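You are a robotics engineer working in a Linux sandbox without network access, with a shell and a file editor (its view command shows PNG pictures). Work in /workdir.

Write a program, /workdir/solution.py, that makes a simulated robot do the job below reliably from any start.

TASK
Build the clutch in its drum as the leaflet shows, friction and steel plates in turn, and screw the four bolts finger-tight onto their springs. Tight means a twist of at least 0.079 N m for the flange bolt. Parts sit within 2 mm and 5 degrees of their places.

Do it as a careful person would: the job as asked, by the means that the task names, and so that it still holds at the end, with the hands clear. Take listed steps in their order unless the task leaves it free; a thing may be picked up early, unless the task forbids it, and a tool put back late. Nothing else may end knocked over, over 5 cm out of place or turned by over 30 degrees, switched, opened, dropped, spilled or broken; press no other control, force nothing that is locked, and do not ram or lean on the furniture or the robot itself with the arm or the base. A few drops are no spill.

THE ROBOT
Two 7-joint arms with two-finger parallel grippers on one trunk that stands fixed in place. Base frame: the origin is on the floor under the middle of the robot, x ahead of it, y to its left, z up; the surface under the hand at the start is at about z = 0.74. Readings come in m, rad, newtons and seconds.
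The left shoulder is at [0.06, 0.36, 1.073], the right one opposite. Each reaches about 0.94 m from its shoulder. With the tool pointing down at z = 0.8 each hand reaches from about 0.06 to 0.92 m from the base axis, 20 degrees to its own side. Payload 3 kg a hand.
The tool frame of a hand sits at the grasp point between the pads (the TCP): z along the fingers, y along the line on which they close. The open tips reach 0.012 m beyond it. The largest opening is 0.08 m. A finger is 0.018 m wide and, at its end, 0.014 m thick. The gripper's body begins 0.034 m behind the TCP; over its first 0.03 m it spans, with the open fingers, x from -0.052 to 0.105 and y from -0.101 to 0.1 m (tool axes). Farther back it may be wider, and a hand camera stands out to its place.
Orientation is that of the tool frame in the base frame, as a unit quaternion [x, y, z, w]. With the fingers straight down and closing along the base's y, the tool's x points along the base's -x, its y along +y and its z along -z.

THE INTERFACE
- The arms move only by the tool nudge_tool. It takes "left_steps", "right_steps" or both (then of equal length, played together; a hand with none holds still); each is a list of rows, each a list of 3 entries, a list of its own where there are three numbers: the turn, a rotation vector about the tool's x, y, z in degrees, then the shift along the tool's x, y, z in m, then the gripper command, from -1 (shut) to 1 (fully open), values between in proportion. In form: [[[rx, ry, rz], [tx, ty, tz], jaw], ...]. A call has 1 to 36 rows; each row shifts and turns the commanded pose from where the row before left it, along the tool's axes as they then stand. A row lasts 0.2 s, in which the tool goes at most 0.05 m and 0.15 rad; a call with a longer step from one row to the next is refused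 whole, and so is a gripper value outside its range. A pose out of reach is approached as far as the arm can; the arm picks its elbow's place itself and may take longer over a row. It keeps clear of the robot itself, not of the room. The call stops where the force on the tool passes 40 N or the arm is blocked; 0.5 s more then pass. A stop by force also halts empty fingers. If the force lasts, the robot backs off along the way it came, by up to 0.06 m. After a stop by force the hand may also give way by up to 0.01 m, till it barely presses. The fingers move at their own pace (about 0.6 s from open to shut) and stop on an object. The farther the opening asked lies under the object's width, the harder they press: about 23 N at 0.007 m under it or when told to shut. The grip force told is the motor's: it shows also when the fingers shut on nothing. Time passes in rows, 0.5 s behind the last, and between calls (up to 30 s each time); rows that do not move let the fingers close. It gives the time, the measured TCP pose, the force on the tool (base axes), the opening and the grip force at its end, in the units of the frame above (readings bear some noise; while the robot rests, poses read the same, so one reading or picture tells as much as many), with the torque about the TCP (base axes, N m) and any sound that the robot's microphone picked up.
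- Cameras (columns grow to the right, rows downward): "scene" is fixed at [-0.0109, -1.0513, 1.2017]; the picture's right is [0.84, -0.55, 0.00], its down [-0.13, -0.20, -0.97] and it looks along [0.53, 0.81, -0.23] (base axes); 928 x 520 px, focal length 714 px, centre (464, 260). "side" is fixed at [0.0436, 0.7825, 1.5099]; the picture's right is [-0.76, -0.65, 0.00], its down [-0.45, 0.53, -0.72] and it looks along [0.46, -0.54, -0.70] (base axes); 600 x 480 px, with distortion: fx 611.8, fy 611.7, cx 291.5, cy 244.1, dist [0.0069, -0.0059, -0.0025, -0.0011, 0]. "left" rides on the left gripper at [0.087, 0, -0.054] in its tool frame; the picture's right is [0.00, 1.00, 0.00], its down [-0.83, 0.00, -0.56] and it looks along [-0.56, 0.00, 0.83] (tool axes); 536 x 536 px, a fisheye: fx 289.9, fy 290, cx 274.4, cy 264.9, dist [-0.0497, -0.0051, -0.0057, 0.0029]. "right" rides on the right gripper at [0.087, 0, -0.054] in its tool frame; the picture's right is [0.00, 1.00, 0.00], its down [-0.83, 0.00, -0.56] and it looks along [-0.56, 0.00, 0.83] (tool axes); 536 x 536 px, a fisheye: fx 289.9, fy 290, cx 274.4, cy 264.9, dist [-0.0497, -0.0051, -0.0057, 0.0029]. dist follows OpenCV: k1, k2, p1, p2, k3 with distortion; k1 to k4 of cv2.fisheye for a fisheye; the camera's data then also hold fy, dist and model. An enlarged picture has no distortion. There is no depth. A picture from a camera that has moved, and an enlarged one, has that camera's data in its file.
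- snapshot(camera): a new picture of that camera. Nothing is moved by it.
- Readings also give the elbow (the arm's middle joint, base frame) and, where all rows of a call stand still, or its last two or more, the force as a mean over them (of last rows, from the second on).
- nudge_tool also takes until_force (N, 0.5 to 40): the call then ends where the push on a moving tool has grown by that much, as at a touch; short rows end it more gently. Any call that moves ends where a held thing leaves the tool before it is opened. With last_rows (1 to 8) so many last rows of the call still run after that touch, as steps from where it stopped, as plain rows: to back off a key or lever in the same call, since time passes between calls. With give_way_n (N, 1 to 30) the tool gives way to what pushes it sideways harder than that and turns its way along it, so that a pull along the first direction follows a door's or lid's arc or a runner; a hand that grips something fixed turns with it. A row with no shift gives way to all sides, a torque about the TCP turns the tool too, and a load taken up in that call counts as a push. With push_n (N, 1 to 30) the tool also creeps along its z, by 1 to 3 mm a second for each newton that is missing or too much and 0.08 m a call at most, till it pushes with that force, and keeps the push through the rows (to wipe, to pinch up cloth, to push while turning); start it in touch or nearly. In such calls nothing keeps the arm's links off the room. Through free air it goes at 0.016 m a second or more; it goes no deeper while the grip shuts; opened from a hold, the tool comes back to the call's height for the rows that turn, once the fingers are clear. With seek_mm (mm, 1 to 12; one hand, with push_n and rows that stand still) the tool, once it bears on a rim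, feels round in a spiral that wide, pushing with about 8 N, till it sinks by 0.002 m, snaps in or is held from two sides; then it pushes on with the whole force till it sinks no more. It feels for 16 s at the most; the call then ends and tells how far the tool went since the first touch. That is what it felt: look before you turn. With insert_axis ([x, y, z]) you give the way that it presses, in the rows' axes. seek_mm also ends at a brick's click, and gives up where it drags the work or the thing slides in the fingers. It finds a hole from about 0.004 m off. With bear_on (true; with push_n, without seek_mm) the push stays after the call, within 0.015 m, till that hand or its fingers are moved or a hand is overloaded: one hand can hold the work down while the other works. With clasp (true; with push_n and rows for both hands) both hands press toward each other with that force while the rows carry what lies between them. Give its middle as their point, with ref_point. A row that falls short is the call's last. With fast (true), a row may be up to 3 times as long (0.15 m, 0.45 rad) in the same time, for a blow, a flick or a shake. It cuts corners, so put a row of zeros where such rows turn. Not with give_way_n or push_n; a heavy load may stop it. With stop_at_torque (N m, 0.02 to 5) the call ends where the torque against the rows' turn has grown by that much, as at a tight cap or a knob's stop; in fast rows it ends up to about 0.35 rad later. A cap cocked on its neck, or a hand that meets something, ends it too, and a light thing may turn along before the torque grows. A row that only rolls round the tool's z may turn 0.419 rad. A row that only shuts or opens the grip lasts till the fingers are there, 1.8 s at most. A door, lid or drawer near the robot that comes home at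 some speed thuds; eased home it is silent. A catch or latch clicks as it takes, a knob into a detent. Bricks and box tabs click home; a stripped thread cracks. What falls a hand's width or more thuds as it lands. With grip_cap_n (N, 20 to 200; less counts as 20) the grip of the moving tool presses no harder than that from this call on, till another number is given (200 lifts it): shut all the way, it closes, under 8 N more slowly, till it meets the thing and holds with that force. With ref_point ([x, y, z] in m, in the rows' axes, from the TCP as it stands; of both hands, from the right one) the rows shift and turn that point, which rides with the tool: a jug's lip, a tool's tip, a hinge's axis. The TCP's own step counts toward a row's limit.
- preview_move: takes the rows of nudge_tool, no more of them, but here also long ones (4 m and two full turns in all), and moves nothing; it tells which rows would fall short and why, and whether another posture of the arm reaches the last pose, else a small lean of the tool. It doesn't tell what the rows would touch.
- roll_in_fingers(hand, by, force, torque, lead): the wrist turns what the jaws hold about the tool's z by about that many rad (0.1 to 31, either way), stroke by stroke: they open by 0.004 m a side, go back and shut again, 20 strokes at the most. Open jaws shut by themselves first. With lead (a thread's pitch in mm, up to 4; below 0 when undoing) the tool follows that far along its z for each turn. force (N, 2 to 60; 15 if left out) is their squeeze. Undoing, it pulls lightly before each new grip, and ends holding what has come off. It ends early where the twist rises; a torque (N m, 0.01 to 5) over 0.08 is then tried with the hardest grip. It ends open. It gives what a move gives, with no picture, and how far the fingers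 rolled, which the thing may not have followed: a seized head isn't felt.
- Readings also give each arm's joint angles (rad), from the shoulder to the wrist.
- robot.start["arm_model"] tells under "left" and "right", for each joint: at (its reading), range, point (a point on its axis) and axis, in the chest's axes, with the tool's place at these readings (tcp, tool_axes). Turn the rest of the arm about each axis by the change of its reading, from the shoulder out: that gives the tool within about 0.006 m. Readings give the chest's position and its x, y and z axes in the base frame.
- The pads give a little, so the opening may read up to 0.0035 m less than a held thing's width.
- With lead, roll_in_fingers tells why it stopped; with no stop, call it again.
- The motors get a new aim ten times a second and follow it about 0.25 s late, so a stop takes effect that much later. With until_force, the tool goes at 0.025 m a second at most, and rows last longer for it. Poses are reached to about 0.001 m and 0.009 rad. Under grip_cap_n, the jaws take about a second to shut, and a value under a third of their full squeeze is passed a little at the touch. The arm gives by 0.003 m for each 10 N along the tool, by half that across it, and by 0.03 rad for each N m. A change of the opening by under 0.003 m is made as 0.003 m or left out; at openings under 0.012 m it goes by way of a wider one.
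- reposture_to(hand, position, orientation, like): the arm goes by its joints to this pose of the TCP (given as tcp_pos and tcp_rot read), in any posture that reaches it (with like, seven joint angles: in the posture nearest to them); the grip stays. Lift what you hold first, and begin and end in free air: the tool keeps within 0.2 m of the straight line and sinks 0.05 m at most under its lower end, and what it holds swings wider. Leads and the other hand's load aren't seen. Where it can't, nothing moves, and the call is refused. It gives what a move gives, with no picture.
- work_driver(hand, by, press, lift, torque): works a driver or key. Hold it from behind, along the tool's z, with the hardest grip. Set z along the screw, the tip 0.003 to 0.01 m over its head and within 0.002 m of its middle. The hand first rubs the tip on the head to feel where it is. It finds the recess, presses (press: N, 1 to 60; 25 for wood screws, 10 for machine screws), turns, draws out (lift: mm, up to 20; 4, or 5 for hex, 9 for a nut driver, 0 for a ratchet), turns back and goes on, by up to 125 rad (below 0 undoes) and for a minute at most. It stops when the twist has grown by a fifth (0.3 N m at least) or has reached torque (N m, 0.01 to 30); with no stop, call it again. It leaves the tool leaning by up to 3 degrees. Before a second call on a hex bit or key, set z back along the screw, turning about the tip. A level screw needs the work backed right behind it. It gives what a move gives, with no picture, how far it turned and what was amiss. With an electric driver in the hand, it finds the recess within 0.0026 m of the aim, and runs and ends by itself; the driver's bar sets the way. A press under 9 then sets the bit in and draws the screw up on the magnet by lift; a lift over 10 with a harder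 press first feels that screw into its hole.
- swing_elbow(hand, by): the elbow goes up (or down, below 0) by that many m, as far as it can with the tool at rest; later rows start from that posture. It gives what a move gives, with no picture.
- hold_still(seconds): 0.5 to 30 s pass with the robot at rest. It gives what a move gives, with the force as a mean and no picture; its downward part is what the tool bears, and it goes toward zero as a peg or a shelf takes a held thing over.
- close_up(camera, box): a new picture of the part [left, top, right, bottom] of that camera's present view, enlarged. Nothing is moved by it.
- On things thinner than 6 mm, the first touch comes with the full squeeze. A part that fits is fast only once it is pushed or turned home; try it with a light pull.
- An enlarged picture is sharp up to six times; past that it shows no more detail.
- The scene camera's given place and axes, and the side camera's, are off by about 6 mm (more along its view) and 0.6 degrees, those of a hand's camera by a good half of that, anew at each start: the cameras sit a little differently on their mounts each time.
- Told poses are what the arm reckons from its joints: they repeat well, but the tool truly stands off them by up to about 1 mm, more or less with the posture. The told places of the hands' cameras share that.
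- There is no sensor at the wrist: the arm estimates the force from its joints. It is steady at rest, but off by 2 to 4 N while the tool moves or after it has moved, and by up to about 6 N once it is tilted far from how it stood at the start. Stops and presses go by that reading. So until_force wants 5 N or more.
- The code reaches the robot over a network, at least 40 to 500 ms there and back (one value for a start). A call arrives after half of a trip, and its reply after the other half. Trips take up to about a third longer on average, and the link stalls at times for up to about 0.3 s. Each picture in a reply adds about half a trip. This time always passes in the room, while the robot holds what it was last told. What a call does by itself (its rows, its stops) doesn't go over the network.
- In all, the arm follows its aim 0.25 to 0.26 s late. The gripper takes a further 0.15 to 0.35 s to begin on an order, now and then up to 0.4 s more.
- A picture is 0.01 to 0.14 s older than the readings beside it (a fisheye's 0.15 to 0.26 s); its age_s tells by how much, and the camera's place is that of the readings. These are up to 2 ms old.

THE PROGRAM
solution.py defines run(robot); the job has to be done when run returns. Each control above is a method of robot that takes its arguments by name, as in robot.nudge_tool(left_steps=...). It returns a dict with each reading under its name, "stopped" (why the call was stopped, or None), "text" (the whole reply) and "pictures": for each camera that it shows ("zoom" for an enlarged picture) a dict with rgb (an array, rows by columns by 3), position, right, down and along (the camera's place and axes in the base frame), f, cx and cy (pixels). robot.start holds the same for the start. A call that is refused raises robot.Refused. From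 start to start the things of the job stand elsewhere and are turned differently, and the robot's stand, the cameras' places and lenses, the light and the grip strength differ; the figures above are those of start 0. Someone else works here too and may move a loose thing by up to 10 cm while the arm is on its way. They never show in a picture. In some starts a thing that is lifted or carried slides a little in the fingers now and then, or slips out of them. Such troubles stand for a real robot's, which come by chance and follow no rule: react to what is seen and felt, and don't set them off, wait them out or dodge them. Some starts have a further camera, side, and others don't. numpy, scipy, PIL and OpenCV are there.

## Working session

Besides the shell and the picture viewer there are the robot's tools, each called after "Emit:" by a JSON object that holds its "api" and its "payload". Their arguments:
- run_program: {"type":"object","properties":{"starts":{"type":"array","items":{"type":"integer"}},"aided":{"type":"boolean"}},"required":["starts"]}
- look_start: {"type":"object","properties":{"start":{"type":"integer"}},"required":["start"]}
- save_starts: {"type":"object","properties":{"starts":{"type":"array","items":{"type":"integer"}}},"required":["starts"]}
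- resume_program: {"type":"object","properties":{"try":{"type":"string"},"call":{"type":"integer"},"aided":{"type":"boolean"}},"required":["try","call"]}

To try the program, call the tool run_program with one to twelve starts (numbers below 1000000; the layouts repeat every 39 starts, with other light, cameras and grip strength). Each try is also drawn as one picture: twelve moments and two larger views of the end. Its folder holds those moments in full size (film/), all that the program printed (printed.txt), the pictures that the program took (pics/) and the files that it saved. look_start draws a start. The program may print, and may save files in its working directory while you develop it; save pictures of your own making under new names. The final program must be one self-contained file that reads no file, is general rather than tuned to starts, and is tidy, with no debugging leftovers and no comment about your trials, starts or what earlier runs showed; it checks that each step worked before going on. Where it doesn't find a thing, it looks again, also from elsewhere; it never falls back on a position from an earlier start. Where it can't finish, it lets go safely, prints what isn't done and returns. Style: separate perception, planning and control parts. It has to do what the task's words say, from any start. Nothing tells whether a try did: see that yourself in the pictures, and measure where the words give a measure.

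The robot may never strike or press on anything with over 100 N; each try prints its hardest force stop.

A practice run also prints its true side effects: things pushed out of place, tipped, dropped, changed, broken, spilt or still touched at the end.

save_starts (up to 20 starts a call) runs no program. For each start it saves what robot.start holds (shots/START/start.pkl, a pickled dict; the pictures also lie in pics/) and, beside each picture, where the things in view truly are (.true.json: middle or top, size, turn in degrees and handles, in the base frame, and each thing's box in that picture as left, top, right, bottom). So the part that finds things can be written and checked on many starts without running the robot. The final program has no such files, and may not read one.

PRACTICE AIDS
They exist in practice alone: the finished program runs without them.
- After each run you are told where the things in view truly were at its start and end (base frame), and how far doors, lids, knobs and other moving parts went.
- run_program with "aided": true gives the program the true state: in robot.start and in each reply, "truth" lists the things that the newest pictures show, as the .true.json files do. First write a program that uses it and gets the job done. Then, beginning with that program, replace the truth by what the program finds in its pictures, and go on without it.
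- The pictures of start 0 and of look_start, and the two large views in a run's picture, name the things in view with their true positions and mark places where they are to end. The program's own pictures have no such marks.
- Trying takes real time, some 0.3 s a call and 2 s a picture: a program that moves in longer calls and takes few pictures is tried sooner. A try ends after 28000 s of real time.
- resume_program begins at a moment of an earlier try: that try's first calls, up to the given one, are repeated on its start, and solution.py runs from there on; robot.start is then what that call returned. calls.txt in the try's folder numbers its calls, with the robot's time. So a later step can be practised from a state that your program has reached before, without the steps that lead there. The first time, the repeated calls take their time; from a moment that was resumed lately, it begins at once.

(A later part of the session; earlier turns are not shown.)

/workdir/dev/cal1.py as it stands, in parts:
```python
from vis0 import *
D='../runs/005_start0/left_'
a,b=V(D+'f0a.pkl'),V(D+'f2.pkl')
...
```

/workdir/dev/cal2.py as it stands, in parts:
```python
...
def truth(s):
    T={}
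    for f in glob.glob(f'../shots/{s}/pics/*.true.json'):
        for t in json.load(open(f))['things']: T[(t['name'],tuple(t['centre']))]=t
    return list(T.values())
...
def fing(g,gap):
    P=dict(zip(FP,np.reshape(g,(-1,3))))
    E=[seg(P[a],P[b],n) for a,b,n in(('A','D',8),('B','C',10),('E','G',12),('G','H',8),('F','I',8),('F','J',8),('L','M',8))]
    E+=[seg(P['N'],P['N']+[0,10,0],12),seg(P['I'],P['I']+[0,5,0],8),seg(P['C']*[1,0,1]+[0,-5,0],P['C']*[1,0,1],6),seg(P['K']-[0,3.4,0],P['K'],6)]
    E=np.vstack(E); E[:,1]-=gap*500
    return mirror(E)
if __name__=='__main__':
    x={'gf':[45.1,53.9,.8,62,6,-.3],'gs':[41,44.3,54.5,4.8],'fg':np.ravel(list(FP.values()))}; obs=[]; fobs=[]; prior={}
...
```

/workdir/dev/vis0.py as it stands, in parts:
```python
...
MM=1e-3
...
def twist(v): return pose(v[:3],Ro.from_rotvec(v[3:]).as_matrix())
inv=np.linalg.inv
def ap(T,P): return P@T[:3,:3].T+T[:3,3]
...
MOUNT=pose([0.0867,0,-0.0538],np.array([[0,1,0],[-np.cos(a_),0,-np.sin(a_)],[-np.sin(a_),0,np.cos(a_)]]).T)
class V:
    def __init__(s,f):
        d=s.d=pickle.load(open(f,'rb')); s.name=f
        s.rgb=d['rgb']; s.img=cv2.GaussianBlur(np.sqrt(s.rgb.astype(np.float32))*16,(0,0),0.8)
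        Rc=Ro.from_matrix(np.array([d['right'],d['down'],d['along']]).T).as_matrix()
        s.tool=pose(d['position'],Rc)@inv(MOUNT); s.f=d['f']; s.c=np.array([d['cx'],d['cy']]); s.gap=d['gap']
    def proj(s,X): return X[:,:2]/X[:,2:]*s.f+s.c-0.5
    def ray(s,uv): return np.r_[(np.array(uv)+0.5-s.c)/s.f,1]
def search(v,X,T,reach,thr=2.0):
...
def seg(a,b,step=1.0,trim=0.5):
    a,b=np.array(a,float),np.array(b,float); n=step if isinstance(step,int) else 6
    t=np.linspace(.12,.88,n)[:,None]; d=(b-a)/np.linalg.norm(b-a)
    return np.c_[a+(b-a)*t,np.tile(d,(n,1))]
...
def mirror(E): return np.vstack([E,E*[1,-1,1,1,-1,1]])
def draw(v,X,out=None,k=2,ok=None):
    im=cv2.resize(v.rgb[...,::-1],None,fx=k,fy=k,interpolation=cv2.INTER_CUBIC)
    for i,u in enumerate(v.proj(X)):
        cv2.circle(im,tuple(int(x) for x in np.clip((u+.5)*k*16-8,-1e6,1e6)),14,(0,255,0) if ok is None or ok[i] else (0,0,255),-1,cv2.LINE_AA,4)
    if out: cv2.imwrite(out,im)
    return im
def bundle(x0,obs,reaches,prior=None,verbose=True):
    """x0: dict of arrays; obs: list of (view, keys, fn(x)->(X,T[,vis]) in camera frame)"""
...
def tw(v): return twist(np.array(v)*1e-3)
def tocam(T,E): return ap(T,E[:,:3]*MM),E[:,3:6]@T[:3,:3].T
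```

```bash
cd /workdir/dev && cat > cal3.py <<'E'
from cal2 import *
x,y=pickle.load(open('cal2.pkl','rb'))
# each view alone: free 6-dof pose of plate; print where plate lands in base frame with plate-based mount
for s in (1,3):
    for h,name in(('left','friction'),('right','steel')):
        t=sorted([t for t in truth(s) if name in t['name']],key=lambda t:t['centre'][0]+abs(abs(t['centre'][1])-0.3))[0]
        T0=twist(np.r_[t['centre'][:2],t['foot_top_z'][1],0,0,np.radians(t['yaw'])]); k=f'{h[0]}{s}'; gk='gf' if h=='left' else 'gs'
        for i in range(7):
            v=V(f'../runs/005_start{s}/{h}_v{i}.pkl')
            def fn(z):
                X,T=tocam(inv(v.tool@tw(x['m'+k])@MOUNT)@T0@tw(z['p']),(fric if gk=='gf' else steel)(x[gk]))
                f=np.array([1+z['f'][0]*1e-3,1+z['f'][0]*1e-3+z['f'][1]*1e-3,1]); return X*f,T*f
            print(k,i,round(v.f),v.c,end=' ')
            z=bundle({'p':x['p'+k],'f':[0,0]},[(v,['p','f'],fn)],[8,6,4,3,3,2,2,2],{'f':[1e-3,1e4]},0); 
            X,T=fn(z); m,n,ok=search(v,X,T,2); print(z['p'],z['f'],round(np.median(abs(((v.proj(X)-m)*n).sum(1))[ok]),2))
E
python3 cal3.py
```

```text
l1 0 705 [272.3 407.5] [ 1.48  0.44  0.17  9.1  -4.01 -2.45] [-1.18  0.  ] 0.12
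l1 1 707 [267.6 443. ] [ 1.02 -0.59  0.87  5.34  1.37 -2.88] [-3.82  0.  ] 0.32
l1 2 531 [266.1 408.1] [ 0.99  0.46  0.97  6.51 -8.17 -1.11] [-1.8  0. ] 0.16
l1 3 706 [273.7 432.2] [ 0.9   0.52  0.97 -3.63 -9.79  0.88] [-2.06  0.  ] 0.17
l1 4 1121 [265.1 476. ] [ 1.05  0.63  0.08  3.73 -9.14  0.3 ] [-0.85  0.  ] 0.14
l1 5 1032 [273.4 483.4] [ 1.67  0.28  2.04  4.76  5.71 -1.79] [-3.49  0.  ] 0.27
l1 6 627 [270.5 411.6] [ 1.14  0.37  0.71  0.52  9.65 -4.17] [0.27 0.  ] 0.13
r1 0 709 [267.4 409.5] [ 0.26 -0.05 -0.8  15.31  4.85  3.04] [-0.69  0.  ] 0.19
r1 1 704 [272.1 439.6] [ 0.38 -0.43 -0.47 12.14  0.78  6.82] [-4.21  0.  ] 0.12
r1 2 524 [272.9 415.9] [ 0.19 -0.05 -0.19  6.02 -7.2   1.54] [-2.88  0.  ] 0.15
r1 3 701 [269.  432.6] [ -0.4   -0.2   -0.89  -0.8  -12.37   6.2 ] [-2.89  0.  ] 0.14
r1 4 1120 [269.6 478.2] [ 0.22 -0.14 -0.28  7.84 -8.47  0.25] [-0.31  0.  ] 0.16
r1 5 1042 [275.7 477.5] [ 0.06 -1.16  1.09  3.88  9.55  2.28] [-3.1  0. ] 0.13
r1 6 626 [267.5 415.1] [ 0.76  0.05 -0.44 -6.08 11.48  1.  ] [-2.43  0.  ] 0.15
l3 0 710 [276.9 407. ] [ 0.64 -0.76 -3.39 10.71 -7.54 -8.12] [-2.07  0.  ] 0.28
l3 1 703 [266.  442.1] [  0.8    0.94  -3.91  11.02  -6.09 -10.38] [1.75 0.  ] 0.21
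l3 2 531 [268.9 408. ] [  0.92  -0.41  -4.34   1.65 -11.98  -6.26] [0.83 0.  ] 0.2
l3 3 701 [275.3 431.7] [ 0.41 -0.81 -4.08 -8.86 -8.2  -5.62] [-0.57  0.  ] 0.22
l3 4 1122 [269.6 471.9] [ 0.85 -0.55 -4.04 -0.45 -9.6  -8.73] [1.66 0.  ] 0.22
l3 5 1051 [269.5 478.9] [ 1.13 -1.37 -3.41  7.25  3.84 -7.84] [-2.11  0.  ] 0.2
l3 6 627 [267.5 411.6] [  1.1   -0.51  -3.57  15.69 -44.55 -12.53] [ 1.59 -0.  ] 0.62
r3 0 709 [267.4 409.5] [ 0.22 -0.27  1.6  13.1   3.67  6.99] [-2.71  0.  ] 0.06
r3 1 707 [270.6 443.2] [ 0.51 -0.41  1.34 10.18  0.18  8.44] [-1.28  0.  ] 0.11
r3 2 530 [266.3 409.3] [-0.73 -0.49  1.92  9.1  -7.66 11.18] [-1.88  0.  ] 0.1
r3 3 701 [272.3 432.8] [-0.05 -0.24  1.24 -1.27 -9.83  8.71] [-3.37  0.  ] 0.09
r3 4 1121 [269.4 478.1] [ 0.09 -0.21  0.32  4.85 -7.68  3.69] [-0.44  0.  ] 0.07
r3 5 1043 [271.5 477.4] [ 0.16 -0.21  1.22  4.96  6.68  8.27] [-1.44  0.  ] 0.11
r3 6 626 [273.3 413.3] [ 0.3  -0.32  1.09 -1.82 10.31  4.07] [-0.13  0.  ] 0.08
```

```bash
cd /workdir/dev && cat > cal4.py <<'E'
from cal2 import *
x,y=pickle.load(open('cal2.pkl','rb'))
ims=[]
for s,h in((1,'left'),(2,'left'),(3,'left')):
    k=f'{h[0]}{s}'; row=[]
    for n in('f0a','f0b','f1','f2'):
        v=V(f'../runs/005_start{s}/{h}_{n}.pkl')
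        row.append(draw(v,tocam(inv(tw(y['f'+k])@MOUNT),fing(y['fg'],v.gap))[0],k=1)[:380])
    ims.append(np.hstack(row))
cv2.imwrite('/tmp/a.png',np.vstack(ims))
E
python3 cal4.py
```

```text
(no output)
```

View /tmp/a.png

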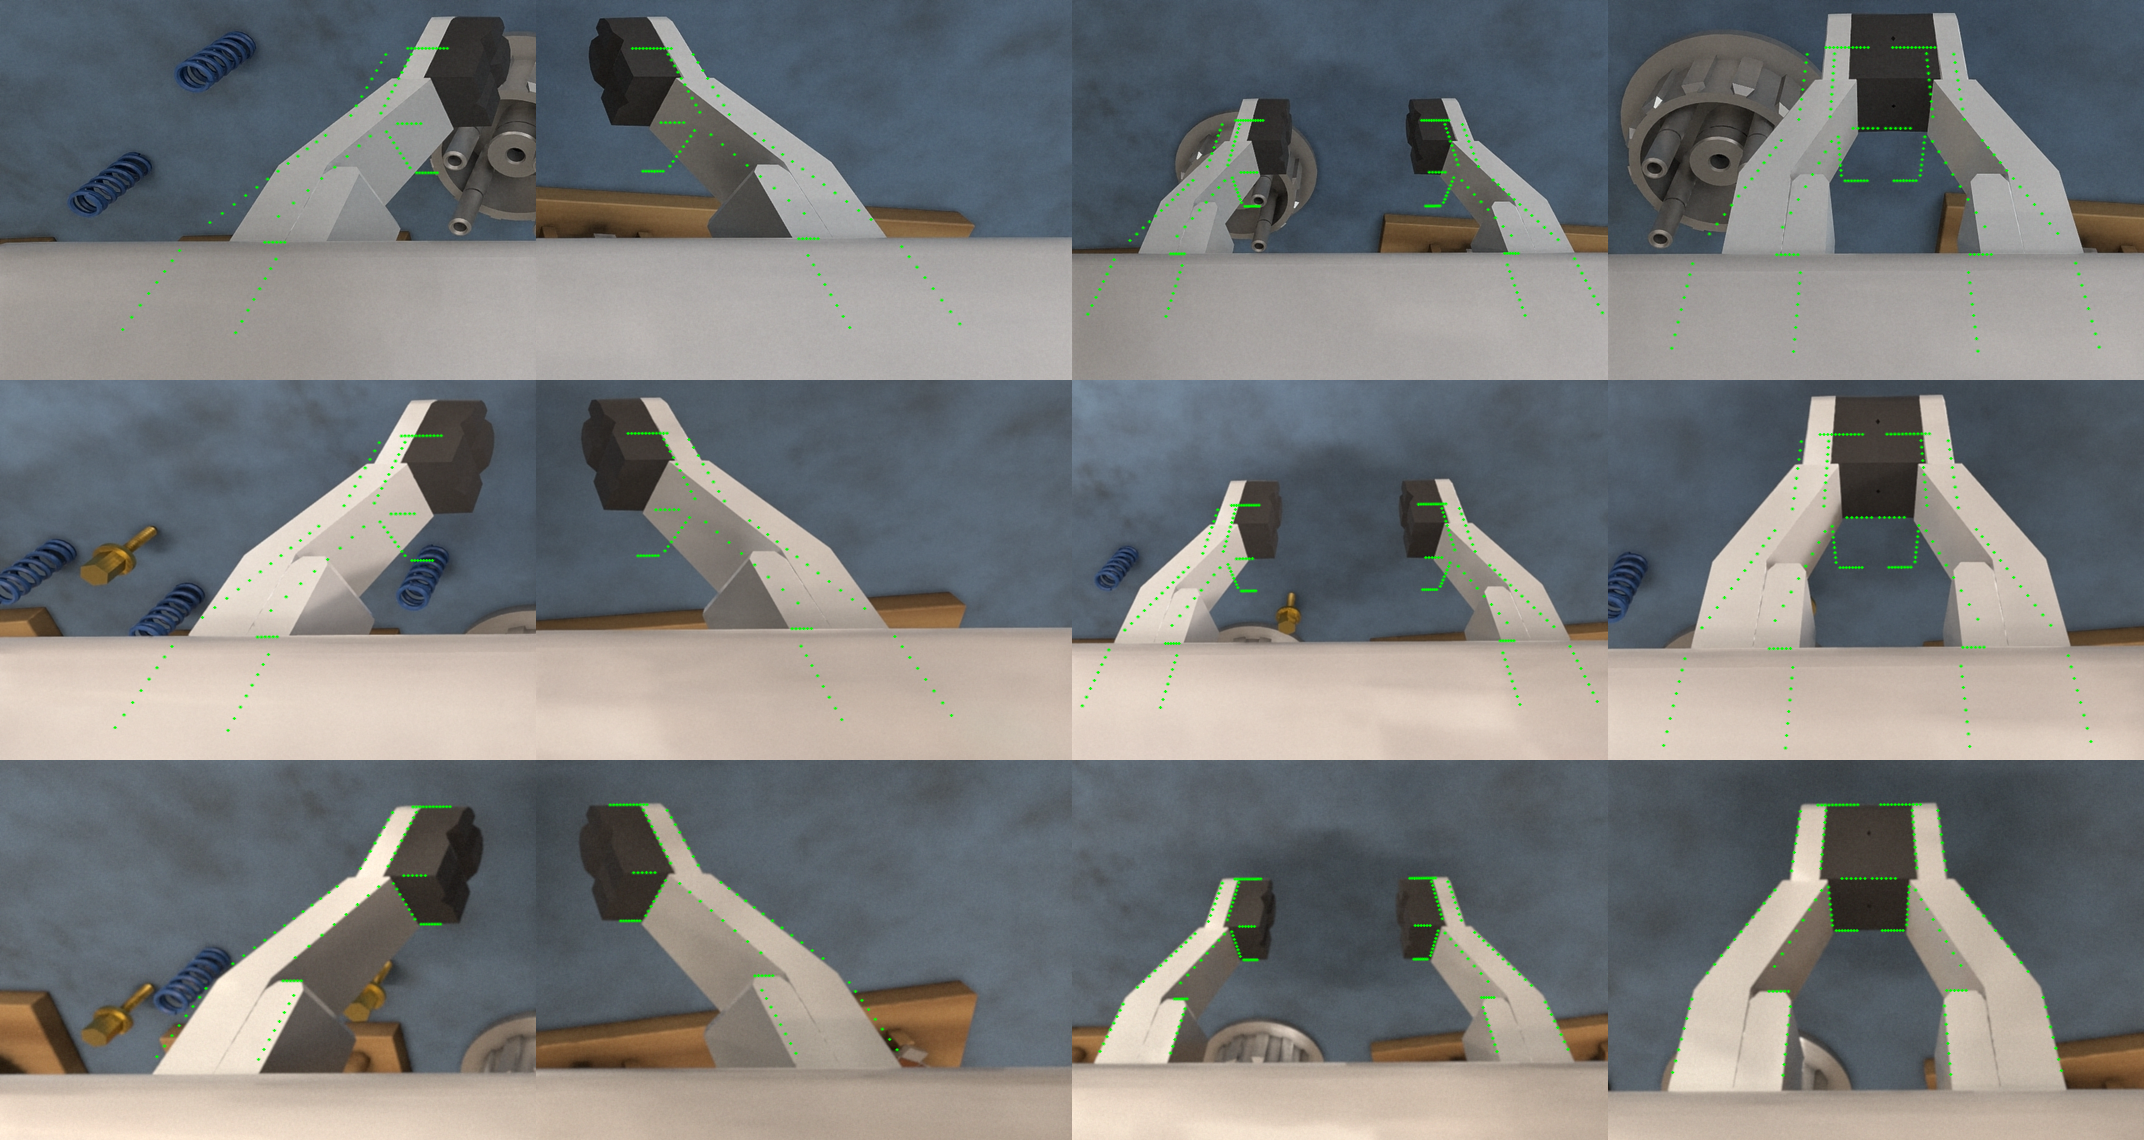

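```bash
cd /workdir/dev && cat > cal5.py <<'E'
from cal2 import *
x,_=pickle.load(open('cal2.pkl','rb'))
D='../runs/005_start0/left_'
a,b=V(D+'f0a.pkl'),V(D+'f2.pkl')
pts=dict(A=((400,53),(202,54)),B=((425,53),(226,54)),C=((389,122),(222,128)),D=((361,123),(193,129)),E=((355,124),(185,130)),F=((395,123),(230,130)),G=((219,230),(94,237)),H=((154,326),(69,348)),I=((422,170),(233,179)),J=((273,230),(160,238)),K=((304,231),(188,244)),L=((306,240),(194,254)),M=((261,326),(187,348)),N=((410,50.5),(208,51.5)))
M=tw(x['ml0'])@MOUNT; P0={}
for k,(u,w) in pts.items():
    A=[];B=[]
    for v,p in((a,u),(b,w)):
        d=M[:3,:3]@v.ray(p); d/=np.linalg.norm(d); o=M[:3,3]+[0,v.gap/2,0]
        P=np.eye(3)-np.outer(d,d); A.append(P);B.append(P@o)
    P0[k]=np.linalg.lstsq(np.vstack(A),np.concatenate(B))[0]*1000
P0['H']=P0['H']*.8+P0['G']*.2;P0['M']=P0['M']*.8+P0['L']*.2
S=[(P0[a],P0[b]) for a,b in('AD','BC','EG','GH','FI','FJ','LM')]+[(P0['N'],P0['N']+[0,9,0]),(P0['I'],P0['I']+[0,5,0]),(P0['C']+[0,2,0],P0['C']+[0,7,0]),(P0['K']-[0,3.4,0],P0['K'])]
def fing(g,gap):
    E=np.vstack([seg(a,b,10) for a,b in np.reshape(g,(-1,2,3))]); E[:,1]-=gap*500
    return mirror(E)
ks=[h+str(s) for s in range(4) for h in 'lr']
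y={'fg':np.ravel(S)}; fobs=[]; pr={}
def fs(XT,e): 
    f=np.array([1+e*1e-3,1+e*1e-3,1]); return XT[0]*f,XT[1]*f
for k in ks:
    y['f'+k]=x['m'+k].copy(); y['i'+k]=[0]
    for n in('f0a','f0b','f1','f2'):
        v=V(f"../runs/005_start{k[1]}/{dict(l='left',r='right')[k[0]]}_{n}.pkl"); g='g'+k+n[:2]; y[g]=[0,0]; pr[g]=1e5
        fobs.append((v,['f'+k,'fg',g,'i'+k],lambda x,v=v,k=k,g=g:fs(tocam(inv(tw(x['f'+k])@MOUNT),fing(x['fg'],v.gap+x[g][0]*1e-3)+[0,x[g][1],0,0,0,0]),x['i'+k][0])))
fi={'i'+k:1e5 for k in ks}
y=bundle(y,fobs,[20,15,15,10,10],dict(pr,fg=1e6,**fi,**{'f'+k:[.1,.1,.1,100,100,100] for k in ks}),0)
y=bundle(y,fobs,[8,6,4,4,3,3,2,2,2],dict(pr,fg=1,**fi))
def rep_():
  for k in ks:
    d=tw(x['m'+k])@inv(tw(y['f'+k]))
    print(k,y['f'+k],np.r_[d[:3,3],Ro.from_matrix(d[:3,:3]).as_rotvec()]*1000,x['p'+k][2].round(1),y['i'+k],y['g'+k+'f1'],y['g'+k+'f2'])
rep_()
y=bundle(y,fobs,[3,3,2,2,2],dict({g:w for g,w in pr.items() if g[-2:]=='f0'},fg=1,**fi)); rep_()
pickle.dump((x,y),open('cal5.pkl','wb'))
print(np.reshape(y['fg'],(-1,6)))
y=bundle(y,fobs,[3,3,2,2,2],dict({g:w for g,w in pr.items() if g[-2:]=='f0'},fg=10)); rep_()
E
python3 cal5.py
```

```text
median res [0.12 0.11 1.38 0.07 0.09 0.1  1.35 0.09 0.12 0.08 1.29 0.12 0.17 0.11 1.1  0.17 0.1  0.1  1.21 0.11 0.08 0.11 1.3  0.08 0.28 0.46 1.38 0.41 0.08 0.13 1.   0.1 ]
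l0 [ 1.48 -0.9   2.1   1.72 -3.19 -5.81] [  0.82   0.09   0.02   1.64   1.89 -10.82] -0.1 [0.] [0. 0.] [-0. -0.]
r0 [-2.57 -0.18  0.44 -0.99 -1.5   1.92] [ 0.03  0.1   0.37 -0.99  4.12  0.42] 0.3 [0.] [ 0. -0.] [-0. -0.]
l1 [ 1.06 -3.67 -6.65 -2.82 -7.43 -2.7 ] [ 1.65  0.24 -1.27  1.66 -3.84  8.66] 0.8 [0.] [0. 0.] [-0.  0.]
r1 [-4.11  1.38  4.56 -3.95 -7.4   5.8 ] [ 1.58 -1.09  1.61 -6.48 -4.55 -5.67] -0.6 [0.] [0. 0.] [-0. -0.]
l2 [-0.77 -0.79 -4.47 -3.99 -0.45  3.01] [ 0.48  0.24 -0.34  2.4   3.25 -2.26] -0.3 [0.] [0. 0.] [-0. -0.]
r2 [-0.14  2.25  4.04 -2.63  0.56 -2.46] [0.22 0.29 0.54 1.73 3.78 2.02] 0.3 [0.] [0. 0.] [-0.  0.]
l3 [ 1.65  0.84  5.37  0.5  -8.16  7.06] [ 1.65  0.93 -1.17  2.97 -3.99  2.9 ] -3.9 [-0.] [ 0. -0.] [-0.  0.]
r3 [-0.03 -0.83  0.93 -3.14  2.1   7.42] [ 1.07 -0.35 -0.2  -3.34 -2.37 -1.1 ] 1.3 [0.] [0. 0.] [ 0. -0.]
median res [0.12 0.1  0.09 0.06 0.09 0.09 0.09 0.08 0.12 0.07 0.08 0.1  0.17 0.1  0.16 0.11 0.09 0.1  0.09 0.11 0.09 0.09 0.09 0.07 0.31 0.48 1.02 0.39 0.09 0.12 0.08 0.08]
l0 [ 1.53 -0.9   2.06  1.57 -2.64 -6.13] [  0.76   0.09   0.06   1.78   1.33 -10.5 ] -0.1 [0.] [0.97 0.01] [ 0.01 -0.01]
r0 [-2.52 -0.19  0.39 -1.06 -1.33  1.75] [-0.02  0.1   0.42 -0.91  3.95  0.59] 0.3 [0.] [0.98 0.02] [ 0.03 -0.01]
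l1 [ 1.11 -3.63 -6.7  -1.92 -7.53 -1.03] [ 1.61  0.2  -1.22  0.77 -3.75  6.98] 0.8 [0.] [0.99 0.06] [-0.01  0.07]
r1 [-4.07  1.41  4.54 -3.1  -6.46  7.57] [ 1.54 -1.13  1.64 -7.32 -5.5  -7.45] -0.6 [0.] [0.95 0.06] [-0.05  0.08]
l2 [-0.73 -0.75 -4.52 -3.34 -0.69  4.31] [ 0.44  0.21 -0.29  1.74  3.49 -3.57] -0.3 [0.] [0.87 0.05] [0.02 0.05]
r2 [-0.08  2.24  4.   -2.59  1.16 -2.43] [0.16 0.29 0.58 1.69 3.18 1.99] 0.3 [0.] [0.89 0.02] [0.03 0.  ]
l3 [ 1.68  0.82  5.32  0.19 -8.77  6.28] [ 1.62  0.96 -1.12  3.26 -3.38  3.68] -3.9 [-0.] [ 0.68 -0.02] [-0.03 -0.03]
r3 [ 0.03 -0.83  0.88 -3.15  2.33  7.34] [ 1.01 -0.35 -0.15 -3.32 -2.6  -1.02] 1.3 [0.] [1.11 0.02] [ 0.04 -0.  ]
[[ 10.65 -12.9    7.04  10.84 -12.93  -7.55]
 [ 10.72  -8.09   7.81  10.9   -8.08  -7.28]
 [ 10.87 -13.98  -7.34  12.47 -23.41 -23.79]
 [ 12.46 -23.51 -23.49  12.49 -23.52 -32.16]
 [ 11.21  -6.71  -7.79  -5.25  -6.72  -7.83]
 [ 11.01  -6.65  -7.75  12.37 -15.94 -23.79]
 [ 12.41 -10.21 -25.31  12.47 -10.11 -32.64]
 [  9.55 -11.93   8.53   9.11  -2.95   8.52]
 [ -6.43  -6.5   -7.44  -6.29  -1.51  -7.37]
 [ 10.87  -6.01  -7.37  11.    -1.01  -7.44]
 [ 12.48 -14.58 -24.22  12.55 -11.18 -24.25]]
median res [0.11 0.09 0.09 0.07 0.07 0.1  0.08 0.08 0.13 0.07 0.08 0.09 0.19 0.11 0.14 0.12 0.09 0.11 0.1  0.12 0.08 0.11 0.08 0.07 0.26 0.65 0.5  0.38 0.09 0.11 0.09 0.08]
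l0 [ 1.54 -0.9   2.05  1.56 -2.58 -6.15] [  0.75   0.09   0.07   1.79   1.27 -10.48] -0.1 [0.09] [0.97 0.01] [ 0.01 -0.02]
r0 [-2.48 -0.19  0.33 -1.07 -1.49  1.72] [-0.05  0.1   0.48 -0.9   4.11  0.62] 0.3 [0.91] [0.98 0.02] [ 0.03 -0.01]
l1 [ 1.14 -3.63 -6.75 -1.96 -7.63 -1.08] [ 1.58  0.2  -1.17  0.81 -3.64  7.03] 0.8 [0.64] [0.99 0.06] [-0.01  0.07]
r1 [-4.11  1.41  4.63 -3.07 -5.8   7.53] [ 1.58 -1.13  1.54 -7.35 -6.16 -7.4 ] -0.6 [-1.8] [0.96 0.05] [-0.05  0.07]
l2 [-0.74 -0.75 -4.51 -3.33 -0.58  4.31] [ 0.45  0.21 -0.3   1.73  3.38 -3.57] -0.3 [-0.3] [0.87 0.05] [0.02 0.06]
r2 [-0.05  2.24  3.93 -2.59  0.91 -2.45] [0.12 0.29 0.65 1.69 3.43 2.01] 0.3 [1.05] [0.88 0.02] [ 0.03 -0.  ]
l3 [ 1.54  0.86  5.53  0.05 -8.72  7.62] [ 1.76  0.92 -1.33  3.42 -3.42  2.34] -3.9 [-3.43] [1.05 0.06] [-0.03  0.02]
r3 [ 0.01 -0.83  0.93 -3.16  2.69  7.34] [ 1.03 -0.35 -0.2  -3.32 -2.96 -1.03] 1.3 [-0.85] [1.11 0.02] [ 0.04 -0.  ]
```

```bash
cd /workdir/dev && python3 - <<'E'
s=open('cal5.py').read()
s=s[:s.index("rep_()\ny=bundle")]
s+='''p2={g:w for g,w in pr.items() if g[-2:]!='f2'}
p2={g:[3e2,1e5] for g in p2}
y=bundle(y,fobs,[8,8,8,8,8,8,6,6,6,5,5,5,4,4,3,3,2,2,2],dict(p2,fg=.02,**fi)); rep_()
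pickle.dump((x,y),open('cal5.pkl','wb'))
print(np.reshape(y['fg'],(-1,6))); print([y['g'+k+'f0'][0].round(2) for k in ks],[o[0].gap for o in fobs[::4]])
'''
open('cal5.py','w').write(s)
E
python3 cal5.py
```

```text
median res [0.12 0.11 1.38 0.07 0.09 0.1  1.35 0.09 0.12 0.08 1.29 0.12 0.17 0.11 1.1  0.17 0.1  0.1  1.21 0.11 0.08 0.11 1.3  0.08 0.28 0.46 1.38 0.41 0.08 0.13 1.   0.1 ]
median res [0.13 0.1  0.09 0.07 0.08 0.11 0.09 0.1  0.15 0.07 0.09 0.11 0.19 0.13 0.16 0.11 0.1  0.12 0.14 0.14 0.08 0.09 0.09 0.08 0.35 0.55 0.42 0.52 0.09 0.14 0.12 0.1 ]
l0 [ 3.54 -0.94  0.74  1.38 -3.29 -6.45] [ -1.24   0.15   1.38   1.97   1.97 -10.18] -0.1 [0.] [-0.  0.] [-1.99 -0.03]
r0 [-0.61 -0.2  -0.98 -1.25 -2.12  1.33] [-1.92  0.12  1.8  -0.72  4.74  1.01] 0.3 [0.] [0.01 0.  ] [-1.97 -0.02]
l1 [ 3.1  -3.77 -8.24 -2.64 -8.88 -2.55] [-0.38  0.32  0.31  1.48 -2.4   8.5 ] 0.8 [0.] [0.01 0.  ] [-2.01  0.01]
r1 [-2.18  1.42  3.28 -3.31 -6.72  6.58] [-0.35 -1.12  2.89 -7.11 -5.24 -6.46] -0.6 [0.] [-0.01  0.  ] [-2.06  0.03]
l2 [ 1.24 -0.81 -6.04 -3.77 -1.65  3.25] [-1.52  0.26  1.23  2.17  4.45 -2.5 ] -0.3 [0.] [-0.04  0.  ] [-1.97  0.01]
r2 [ 1.91  2.28  2.7  -2.8   0.53 -2.91] [-1.83  0.25  1.88  1.9   3.81  2.47] 0.3 [0.] [-0.03  0.  ] [-1.96 -0.02]
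l3 [ 3.76  0.9   4.47 -2.76 -4.89  6.16] [-0.44  0.87 -0.29  6.24 -7.25  3.81] -3.9 [-0.] [ 0.01 -0.  ] [-2.05  0.02]
r3 [ 1.97 -0.85 -0.47 -3.23  1.91  7.1 ] [-0.93 -0.33  1.19 -3.25 -2.19 -0.79] 1.3 [0.] [0.06 0.  ] [-1.97 -0.02]
[[ 10.73 -14.23   7.04  10.92 -14.25  -7.55]
 [ 10.78  -9.29   7.81  10.95  -9.28  -7.28]
 [ 10.86 -14.91  -6.81  12.49 -24.34 -23.26]
 [ 12.56 -25.09 -23.49  12.61 -25.13 -32.15]
 [ 11.21  -7.88  -8.01  -5.25  -7.89  -8.07]
 [ 11.07  -7.41  -7.31  12.39 -16.72 -23.33]
 [ 12.58 -11.45 -25.32  12.57 -11.39 -32.65]
 [  9.47 -11.95   8.77   8.56  -3.05   9.11]
 [ -7.    -6.48  -7.53  -6.83  -1.48  -7.48]
 [ 10.97  -6.01  -7.6   10.95  -1.01  -7.57]
 [ 12.73 -14.53 -24.88  12.32 -11.19 -24.81]]
[np.float64(-0.0), np.float64(0.01), np.float64(0.0), np.float64(-0.01), np.float64(0.02), np.float64(0.03), np.float64(-0.02), np.float64(-0.03)] [0.0799, 0.0799, 0.0799, 0.0799, 0.0799, 0.0799, 0.0801, 0.0801]
```

```bash
cd /workdir/dev && sed -i 's/np.sqrt(s.rgb.astype(np.float32))\*16/s.rgb.astype(np.float32)/' vis0.py && python3 cal5.py | tail -22 && cat > g1.py <<'E'
from vis0 import *
x,y=pickle.load(open('cal5.pkl','rb'))
v=V('../runs/005_start0/left_f2.pkl'); M=tw(y['fl0'])@MOUNT
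g=v.rgb.astype(float).sum(2)
for (u,w),ax,val in(((271,81),0,10.87),((271,155),2,-7.5)):
    p=g[w-5:w+6,u-5:u+6]; p=np.maximum(np.median(p)-p-10,0); yy,xx=np.mgrid[-5:6,-5:6]; c=(u+(p*xx).sum()/p.sum(),w+(p*yy).sum()/p.sum())
    d=M[:3,:3]@v.ray(c); o=M[:3,3]*1000; print(o+d*(val-o[ax])/d[ax])
E
python3 g1.py
```

```text
median res [0.1  0.1  1.33 0.07 0.09 0.09 1.33 0.09 0.12 0.08 1.3  0.12 0.13 0.09 1.16 0.15 0.1  0.1  1.21 0.11 0.08 0.09 1.29 0.08 0.37 0.59 1.43 0.45 0.07 0.12 1.13 0.09]
median res [0.1  0.08 0.08 0.08 0.08 0.11 0.09 0.1  0.14 0.07 0.08 0.12 0.14 0.12 0.14 0.12 0.1  0.12 0.11 0.13 0.08 0.1  0.09 0.08 0.58 0.59 0.4  0.45 0.07 0.14 0.13 0.09]
l0 [ 3.55 -0.94  0.75  1.42 -3.47 -6.33] [ -1.25   0.15   1.38   1.94   2.16 -10.29] -0.1 [0.] [-0.  0.] [-1.99 -0.03]
r0 [-0.6  -0.2  -0.98 -1.24 -2.29  1.35] [-1.93  0.11  1.79 -0.74  4.92  0.98] 0.3 [0.] [0.01 0.  ] [-1.98 -0.02]
l1 [ 3.1  -3.77 -8.23 -2.57 -8.96 -2.55] [-0.39  0.32  0.31  1.41 -2.31  8.5 ] 0.8 [0.] [0.01 0.  ] [-2.02  0.01]
r1 [-2.17  1.42  3.28 -3.28 -6.78  6.56] [-0.36 -1.11  2.88 -7.15 -5.17 -6.43] -0.6 [0.] [-0.  0.] [-2.06  0.03]
l2 [ 1.25 -0.81 -6.03 -3.72 -1.73  3.28] [-1.53  0.27  1.23  2.12  4.52 -2.54] -0.3 [0.] [-0.04  0.  ] [-1.98  0.01]
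r2 [ 1.91  2.28  2.71 -2.78  0.38 -2.87] [-1.83  0.25  1.88  1.88  3.96  2.43] 0.3 [0.] [-0.03  0.  ] [-1.97 -0.02]
l3 [ 3.79  0.89  4.44 -1.96 -4.63  6.11] [-0.47  0.88 -0.26  5.44 -7.51  3.87] -3.9 [-0.] [ 0.02 -0.  ] [-2.05  0.  ]
r3 [ 1.97 -0.85 -0.46 -3.24  1.75  7.12] [-0.93 -0.33  1.19 -3.24 -2.02 -0.81] 1.3 [0.] [0.06 0.  ] [-1.99 -0.01]
[[ 10.73 -14.22   7.04  10.92 -14.24  -7.54]
 [ 10.78  -9.32   7.81  10.96  -9.3   -7.28]
 [ 10.87 -14.9   -6.82  12.47 -24.35 -23.25]
 [ 12.55 -25.09 -23.49  12.61 -25.12 -32.15]
 [ 11.21  -7.9   -8.    -5.25  -7.91  -8.06]
 [ 11.07  -7.42  -7.3   12.4  -16.73 -23.33]
 [ 12.58 -11.46 -25.32  12.58 -11.4  -32.65]
 [  9.46 -11.95   8.78   8.65  -3.02   9.08]
 [ -6.99  -6.48  -7.54  -6.79  -1.49  -7.5 ]
 [ 11.03  -6.01  -7.62  10.98  -1.01  -7.57]
 [ 13.02 -14.08 -24.95  11.77 -11.59 -24.67]]
[np.float64(0.0), np.float64(0.01), np.float64(-0.0), np.float64(-0.01), np.float64(0.02), np.float64(0.03), np.float64(-0.02), np.float64(-0.04)] [0.0799, 0.0799, 0.0799, 0.0799, 0.0799, 0.0799, 0.0801, 0.0801]
[10.87 -0.01  1.2 ]
[ 2.   -0.03 -7.5 ]
```

```bash
cd /workdir/dev && cat > g2.py <<'E'
from vis0 import *
x,y=pickle.load(open('cal5.pkl','rb'))
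G=tw([-2,0,2.25,0,0,0]); ML=G@tw(y['fl0'])@MOUNT; MR=G@tw(y['fr0'])@MOUNT
def load(n,M):
    v=V(f'../runs/004_start0/{n}.pkl'); v.cam=v.tool@M; return v
def ortho(v,c,half,z,n=700):
    g=(np.arange(n)+.5)/n*2*half-half; X,Y=np.meshgrid(g,-g)
    P=np.c_[X.ravel()*MM+c[0],Y.ravel()*MM+c[1],np.full(n*n,z)]
    u=v.proj(ap(inv(v.cam),P)).astype(np.float32).reshape(n,n,2)
    im=cv2.remap(v.rgb[...,::-1],u[...,0],u[...,1],cv2.INTER_CUBIC); im=cv2.convertScaleAbs(im,alpha=1.5)
    for t in range(-int(half)//10*10,int(half),10):
        p=int((t+half)/2/half*n); cv2.line(im,(p,0),(p,8),(0,255,255)); cv2.putText(im,str(t),(p-8,20),0,.35,(0,255,255)); cv2.line(im,(0,n-p),(8,n-p),(0,255,255)); cv2.putText(im,str(t),(10,n-p+3),0,.35,(0,255,255))
    return im
def tri(*a):
    A=[];B=[]
    for v,p in a:
        d=v.cam[:3,:3]@v.ray(p); d/=np.linalg.norm(d); P=np.eye(3)-np.outer(d,d); A.append(P);B.append(P@v.cam[:3,3])
    x,res,*_=np.linalg.lstsq(np.vstack(A),np.concatenate(B)); return np.r_[x*1000,np.sqrt(res)*1000]
if __name__=='__main__':
    d=[load(f'drum{i}',ML) for i in range(4)]
    m=lambda i,u,w:(d[i],(535.5-(u-500*i+.5)*536/500,535.5-(w+.5)*536/500))
    print('shaft top',tri(m(0,221,200),m(1,768,241),m(2,1199,199),m(3,1723,196)))
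    print('base corner near left',tri(m(0,33,413),m(1,762,520)))
    print('hex near right',tri(m(0,373,393),m(1,961,221),m(2,1114,477),m(3,1950,432)))
    print('hex near left',tri(m(0,59,384),m(2,1014,189)))
    print('hex far left',tri(m(0,124,86),m(1,541,327)))
    print('hex far right',tri(m(0,336,91),m(1,717,104),m(2,1423,296)))
    cv2.imwrite('/tmp/a.png',np.vstack([np.hstack([cv2.convertScaleAbs(draw(v,np.zeros((0,3)),k=1.75),alpha=1.6) for v in r]) for r in(d[:2],d[2:])]))
E
python3 g2.py
```

```text
shaft top [748.52 150.7  789.85   1.39]
base corner near left [692.57 222.68 799.48  22.17]
hex near right [674.8   78.53 752.66   1.86]
hex near left [676.67 224.45 753.82   0.32]
hex far left [821.71 222.7  754.     0.96]
hex far right [820.53  77.43 754.64   0.79]
```

View /tmp/a.png

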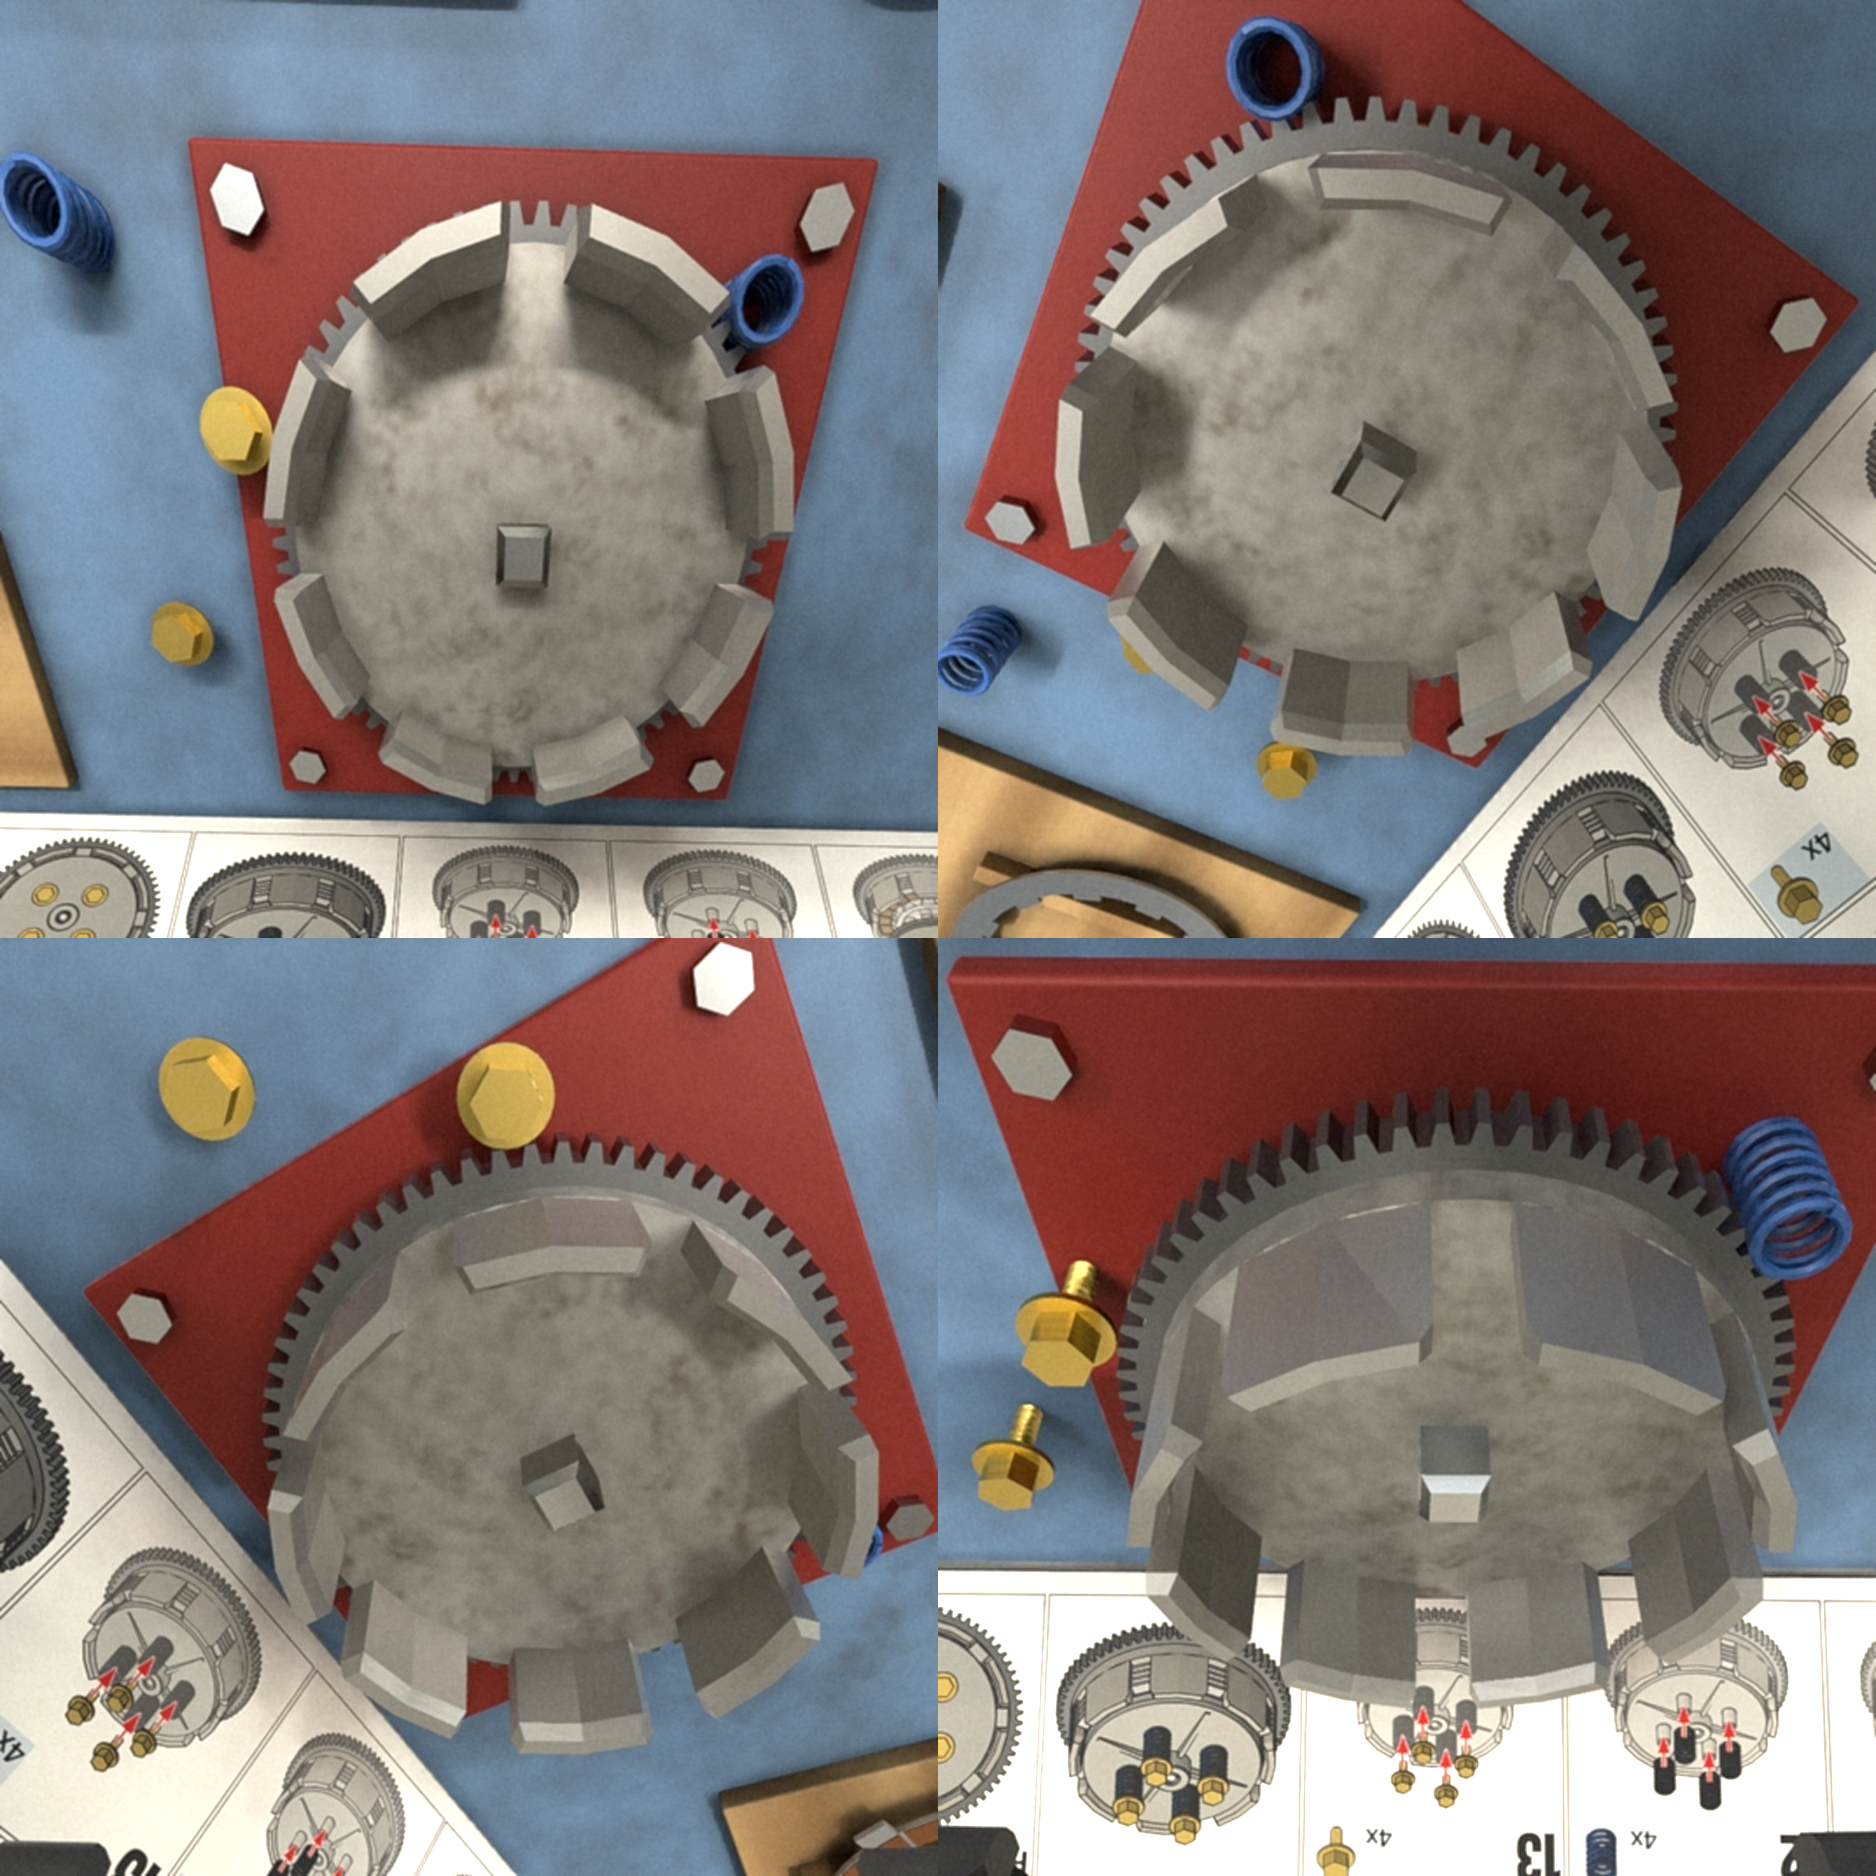

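```bash
cd /workdir/dev && cat > g3.py <<'E'
from g2 import *
d=[load(f'drum{i}',ML) for i in range(4)]
m=lambda i,u,w:(d[i],((u%938+.5)/1.75-.5,(w%938+.5)/1.75-.5))
C=np.array([748.5,150.75,740,0])
for n,a in dict(topo=(m(0,501,202),m(3,1419,1344)),topi=(m(0,501,226),m(3,1418,1361)),topm=(m(0,421,229),m(3,1321,1355)),gear=(m(0,543,201),m(3,1482,1117)),floor=(m(0,538,241),m(3,1472,1199)),shaftbase=(m(1,1367,422),m(3,1490,1427)),shaftch=(m(0,549,524),m(3,1490,1474)),shafttop=(m(0,543,532),m(3,1481,1492)),corner=(m(0,190,140),m(3,949,982))).items(): print(n,tri(*a)-C)
h=[load(f'hub{i}',ML) for i in range(6)]
m=lambda i,u,w:(h[i],(535-u%536,535-w%536))
C=np.array([581,235,740,0])
for n,a in dict(hole=(m(1,793,224),m(2,1328,235),m(4,797,746)),post=(m(1,713,309),m(4,712,712),m(2,1214,215)),post2=(m(1,863,141),m(4,870,627)),splinetop=(m(4,847,845),m(1,828,382)),splinecorner=(m(4,838,867),m(1,823,390)),splinefoot=(m(4,837,930),m(2,1361,422))).items(): print(n,tri(*a)-C)
p=[load(f'pp{i}',MR) for i in range(4)]
m=lambda i,u,w:(p[i],(535.5-(u%500+.5)*536/500,535.5-(w%500+.5)*536/500))
for n,a in dict(boss=(m(0,250,703),m(1,750,701),m(2,1247,698),m(3,1746,671)),h1=(m(0,226,823),m(1,651,768),m(2,1322,797),m(3,1720,761)),h2=(m(0,151,712),m(1,699,660),m(2,1167,789)),h3=(m(0,265,653),m(1,832,699),m(2,1190,676)),h4=(m(0,346,749),m(1,800,813),m(2,1328,680))).items(): print(n,tri(*a))
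E
python3 g3.py
```

```text
topo [-62.24  -8.2   65.36   1.11]
topi [-58.92  -8.2   65.53   1.25]
topm [-58.63 -23.19  64.     0.34]
gear [-71.37   2.36  23.15   1.23]
floor [-62.82   0.94  32.87   1.35]
shaftbase [-6.7   6.77 34.16  0.49]
shaftch [-7.5   6.71 46.98  0.53]
shafttop [-5.96  4.92 50.34  0.64]
corner [-84.67 -83.37   6.41   1.52]
hole [ 0.7   0.86 24.53  1.45]
post [-4.93 21.43 49.1  26.36]
post2 [ 21.04 -16.82  46.82   1.43]
splinetop [-38.27  -8.81  26.33   1.67]
splinecorner [-40.85  -7.3   22.55   1.21]
splinefoot [-18.64   4.94 -30.67  23.84]
boss [ 844.07 -260.65  769.91    0.81]
h1 [ 816.42 -254.97  760.2     0.68]
h2 [ 847.56 -233.99  757.92    0.53]
h3 [ 868.57 -265.44  754.2     0.59]
h4 [ 837.25 -286.43  757.48    0.29]
```

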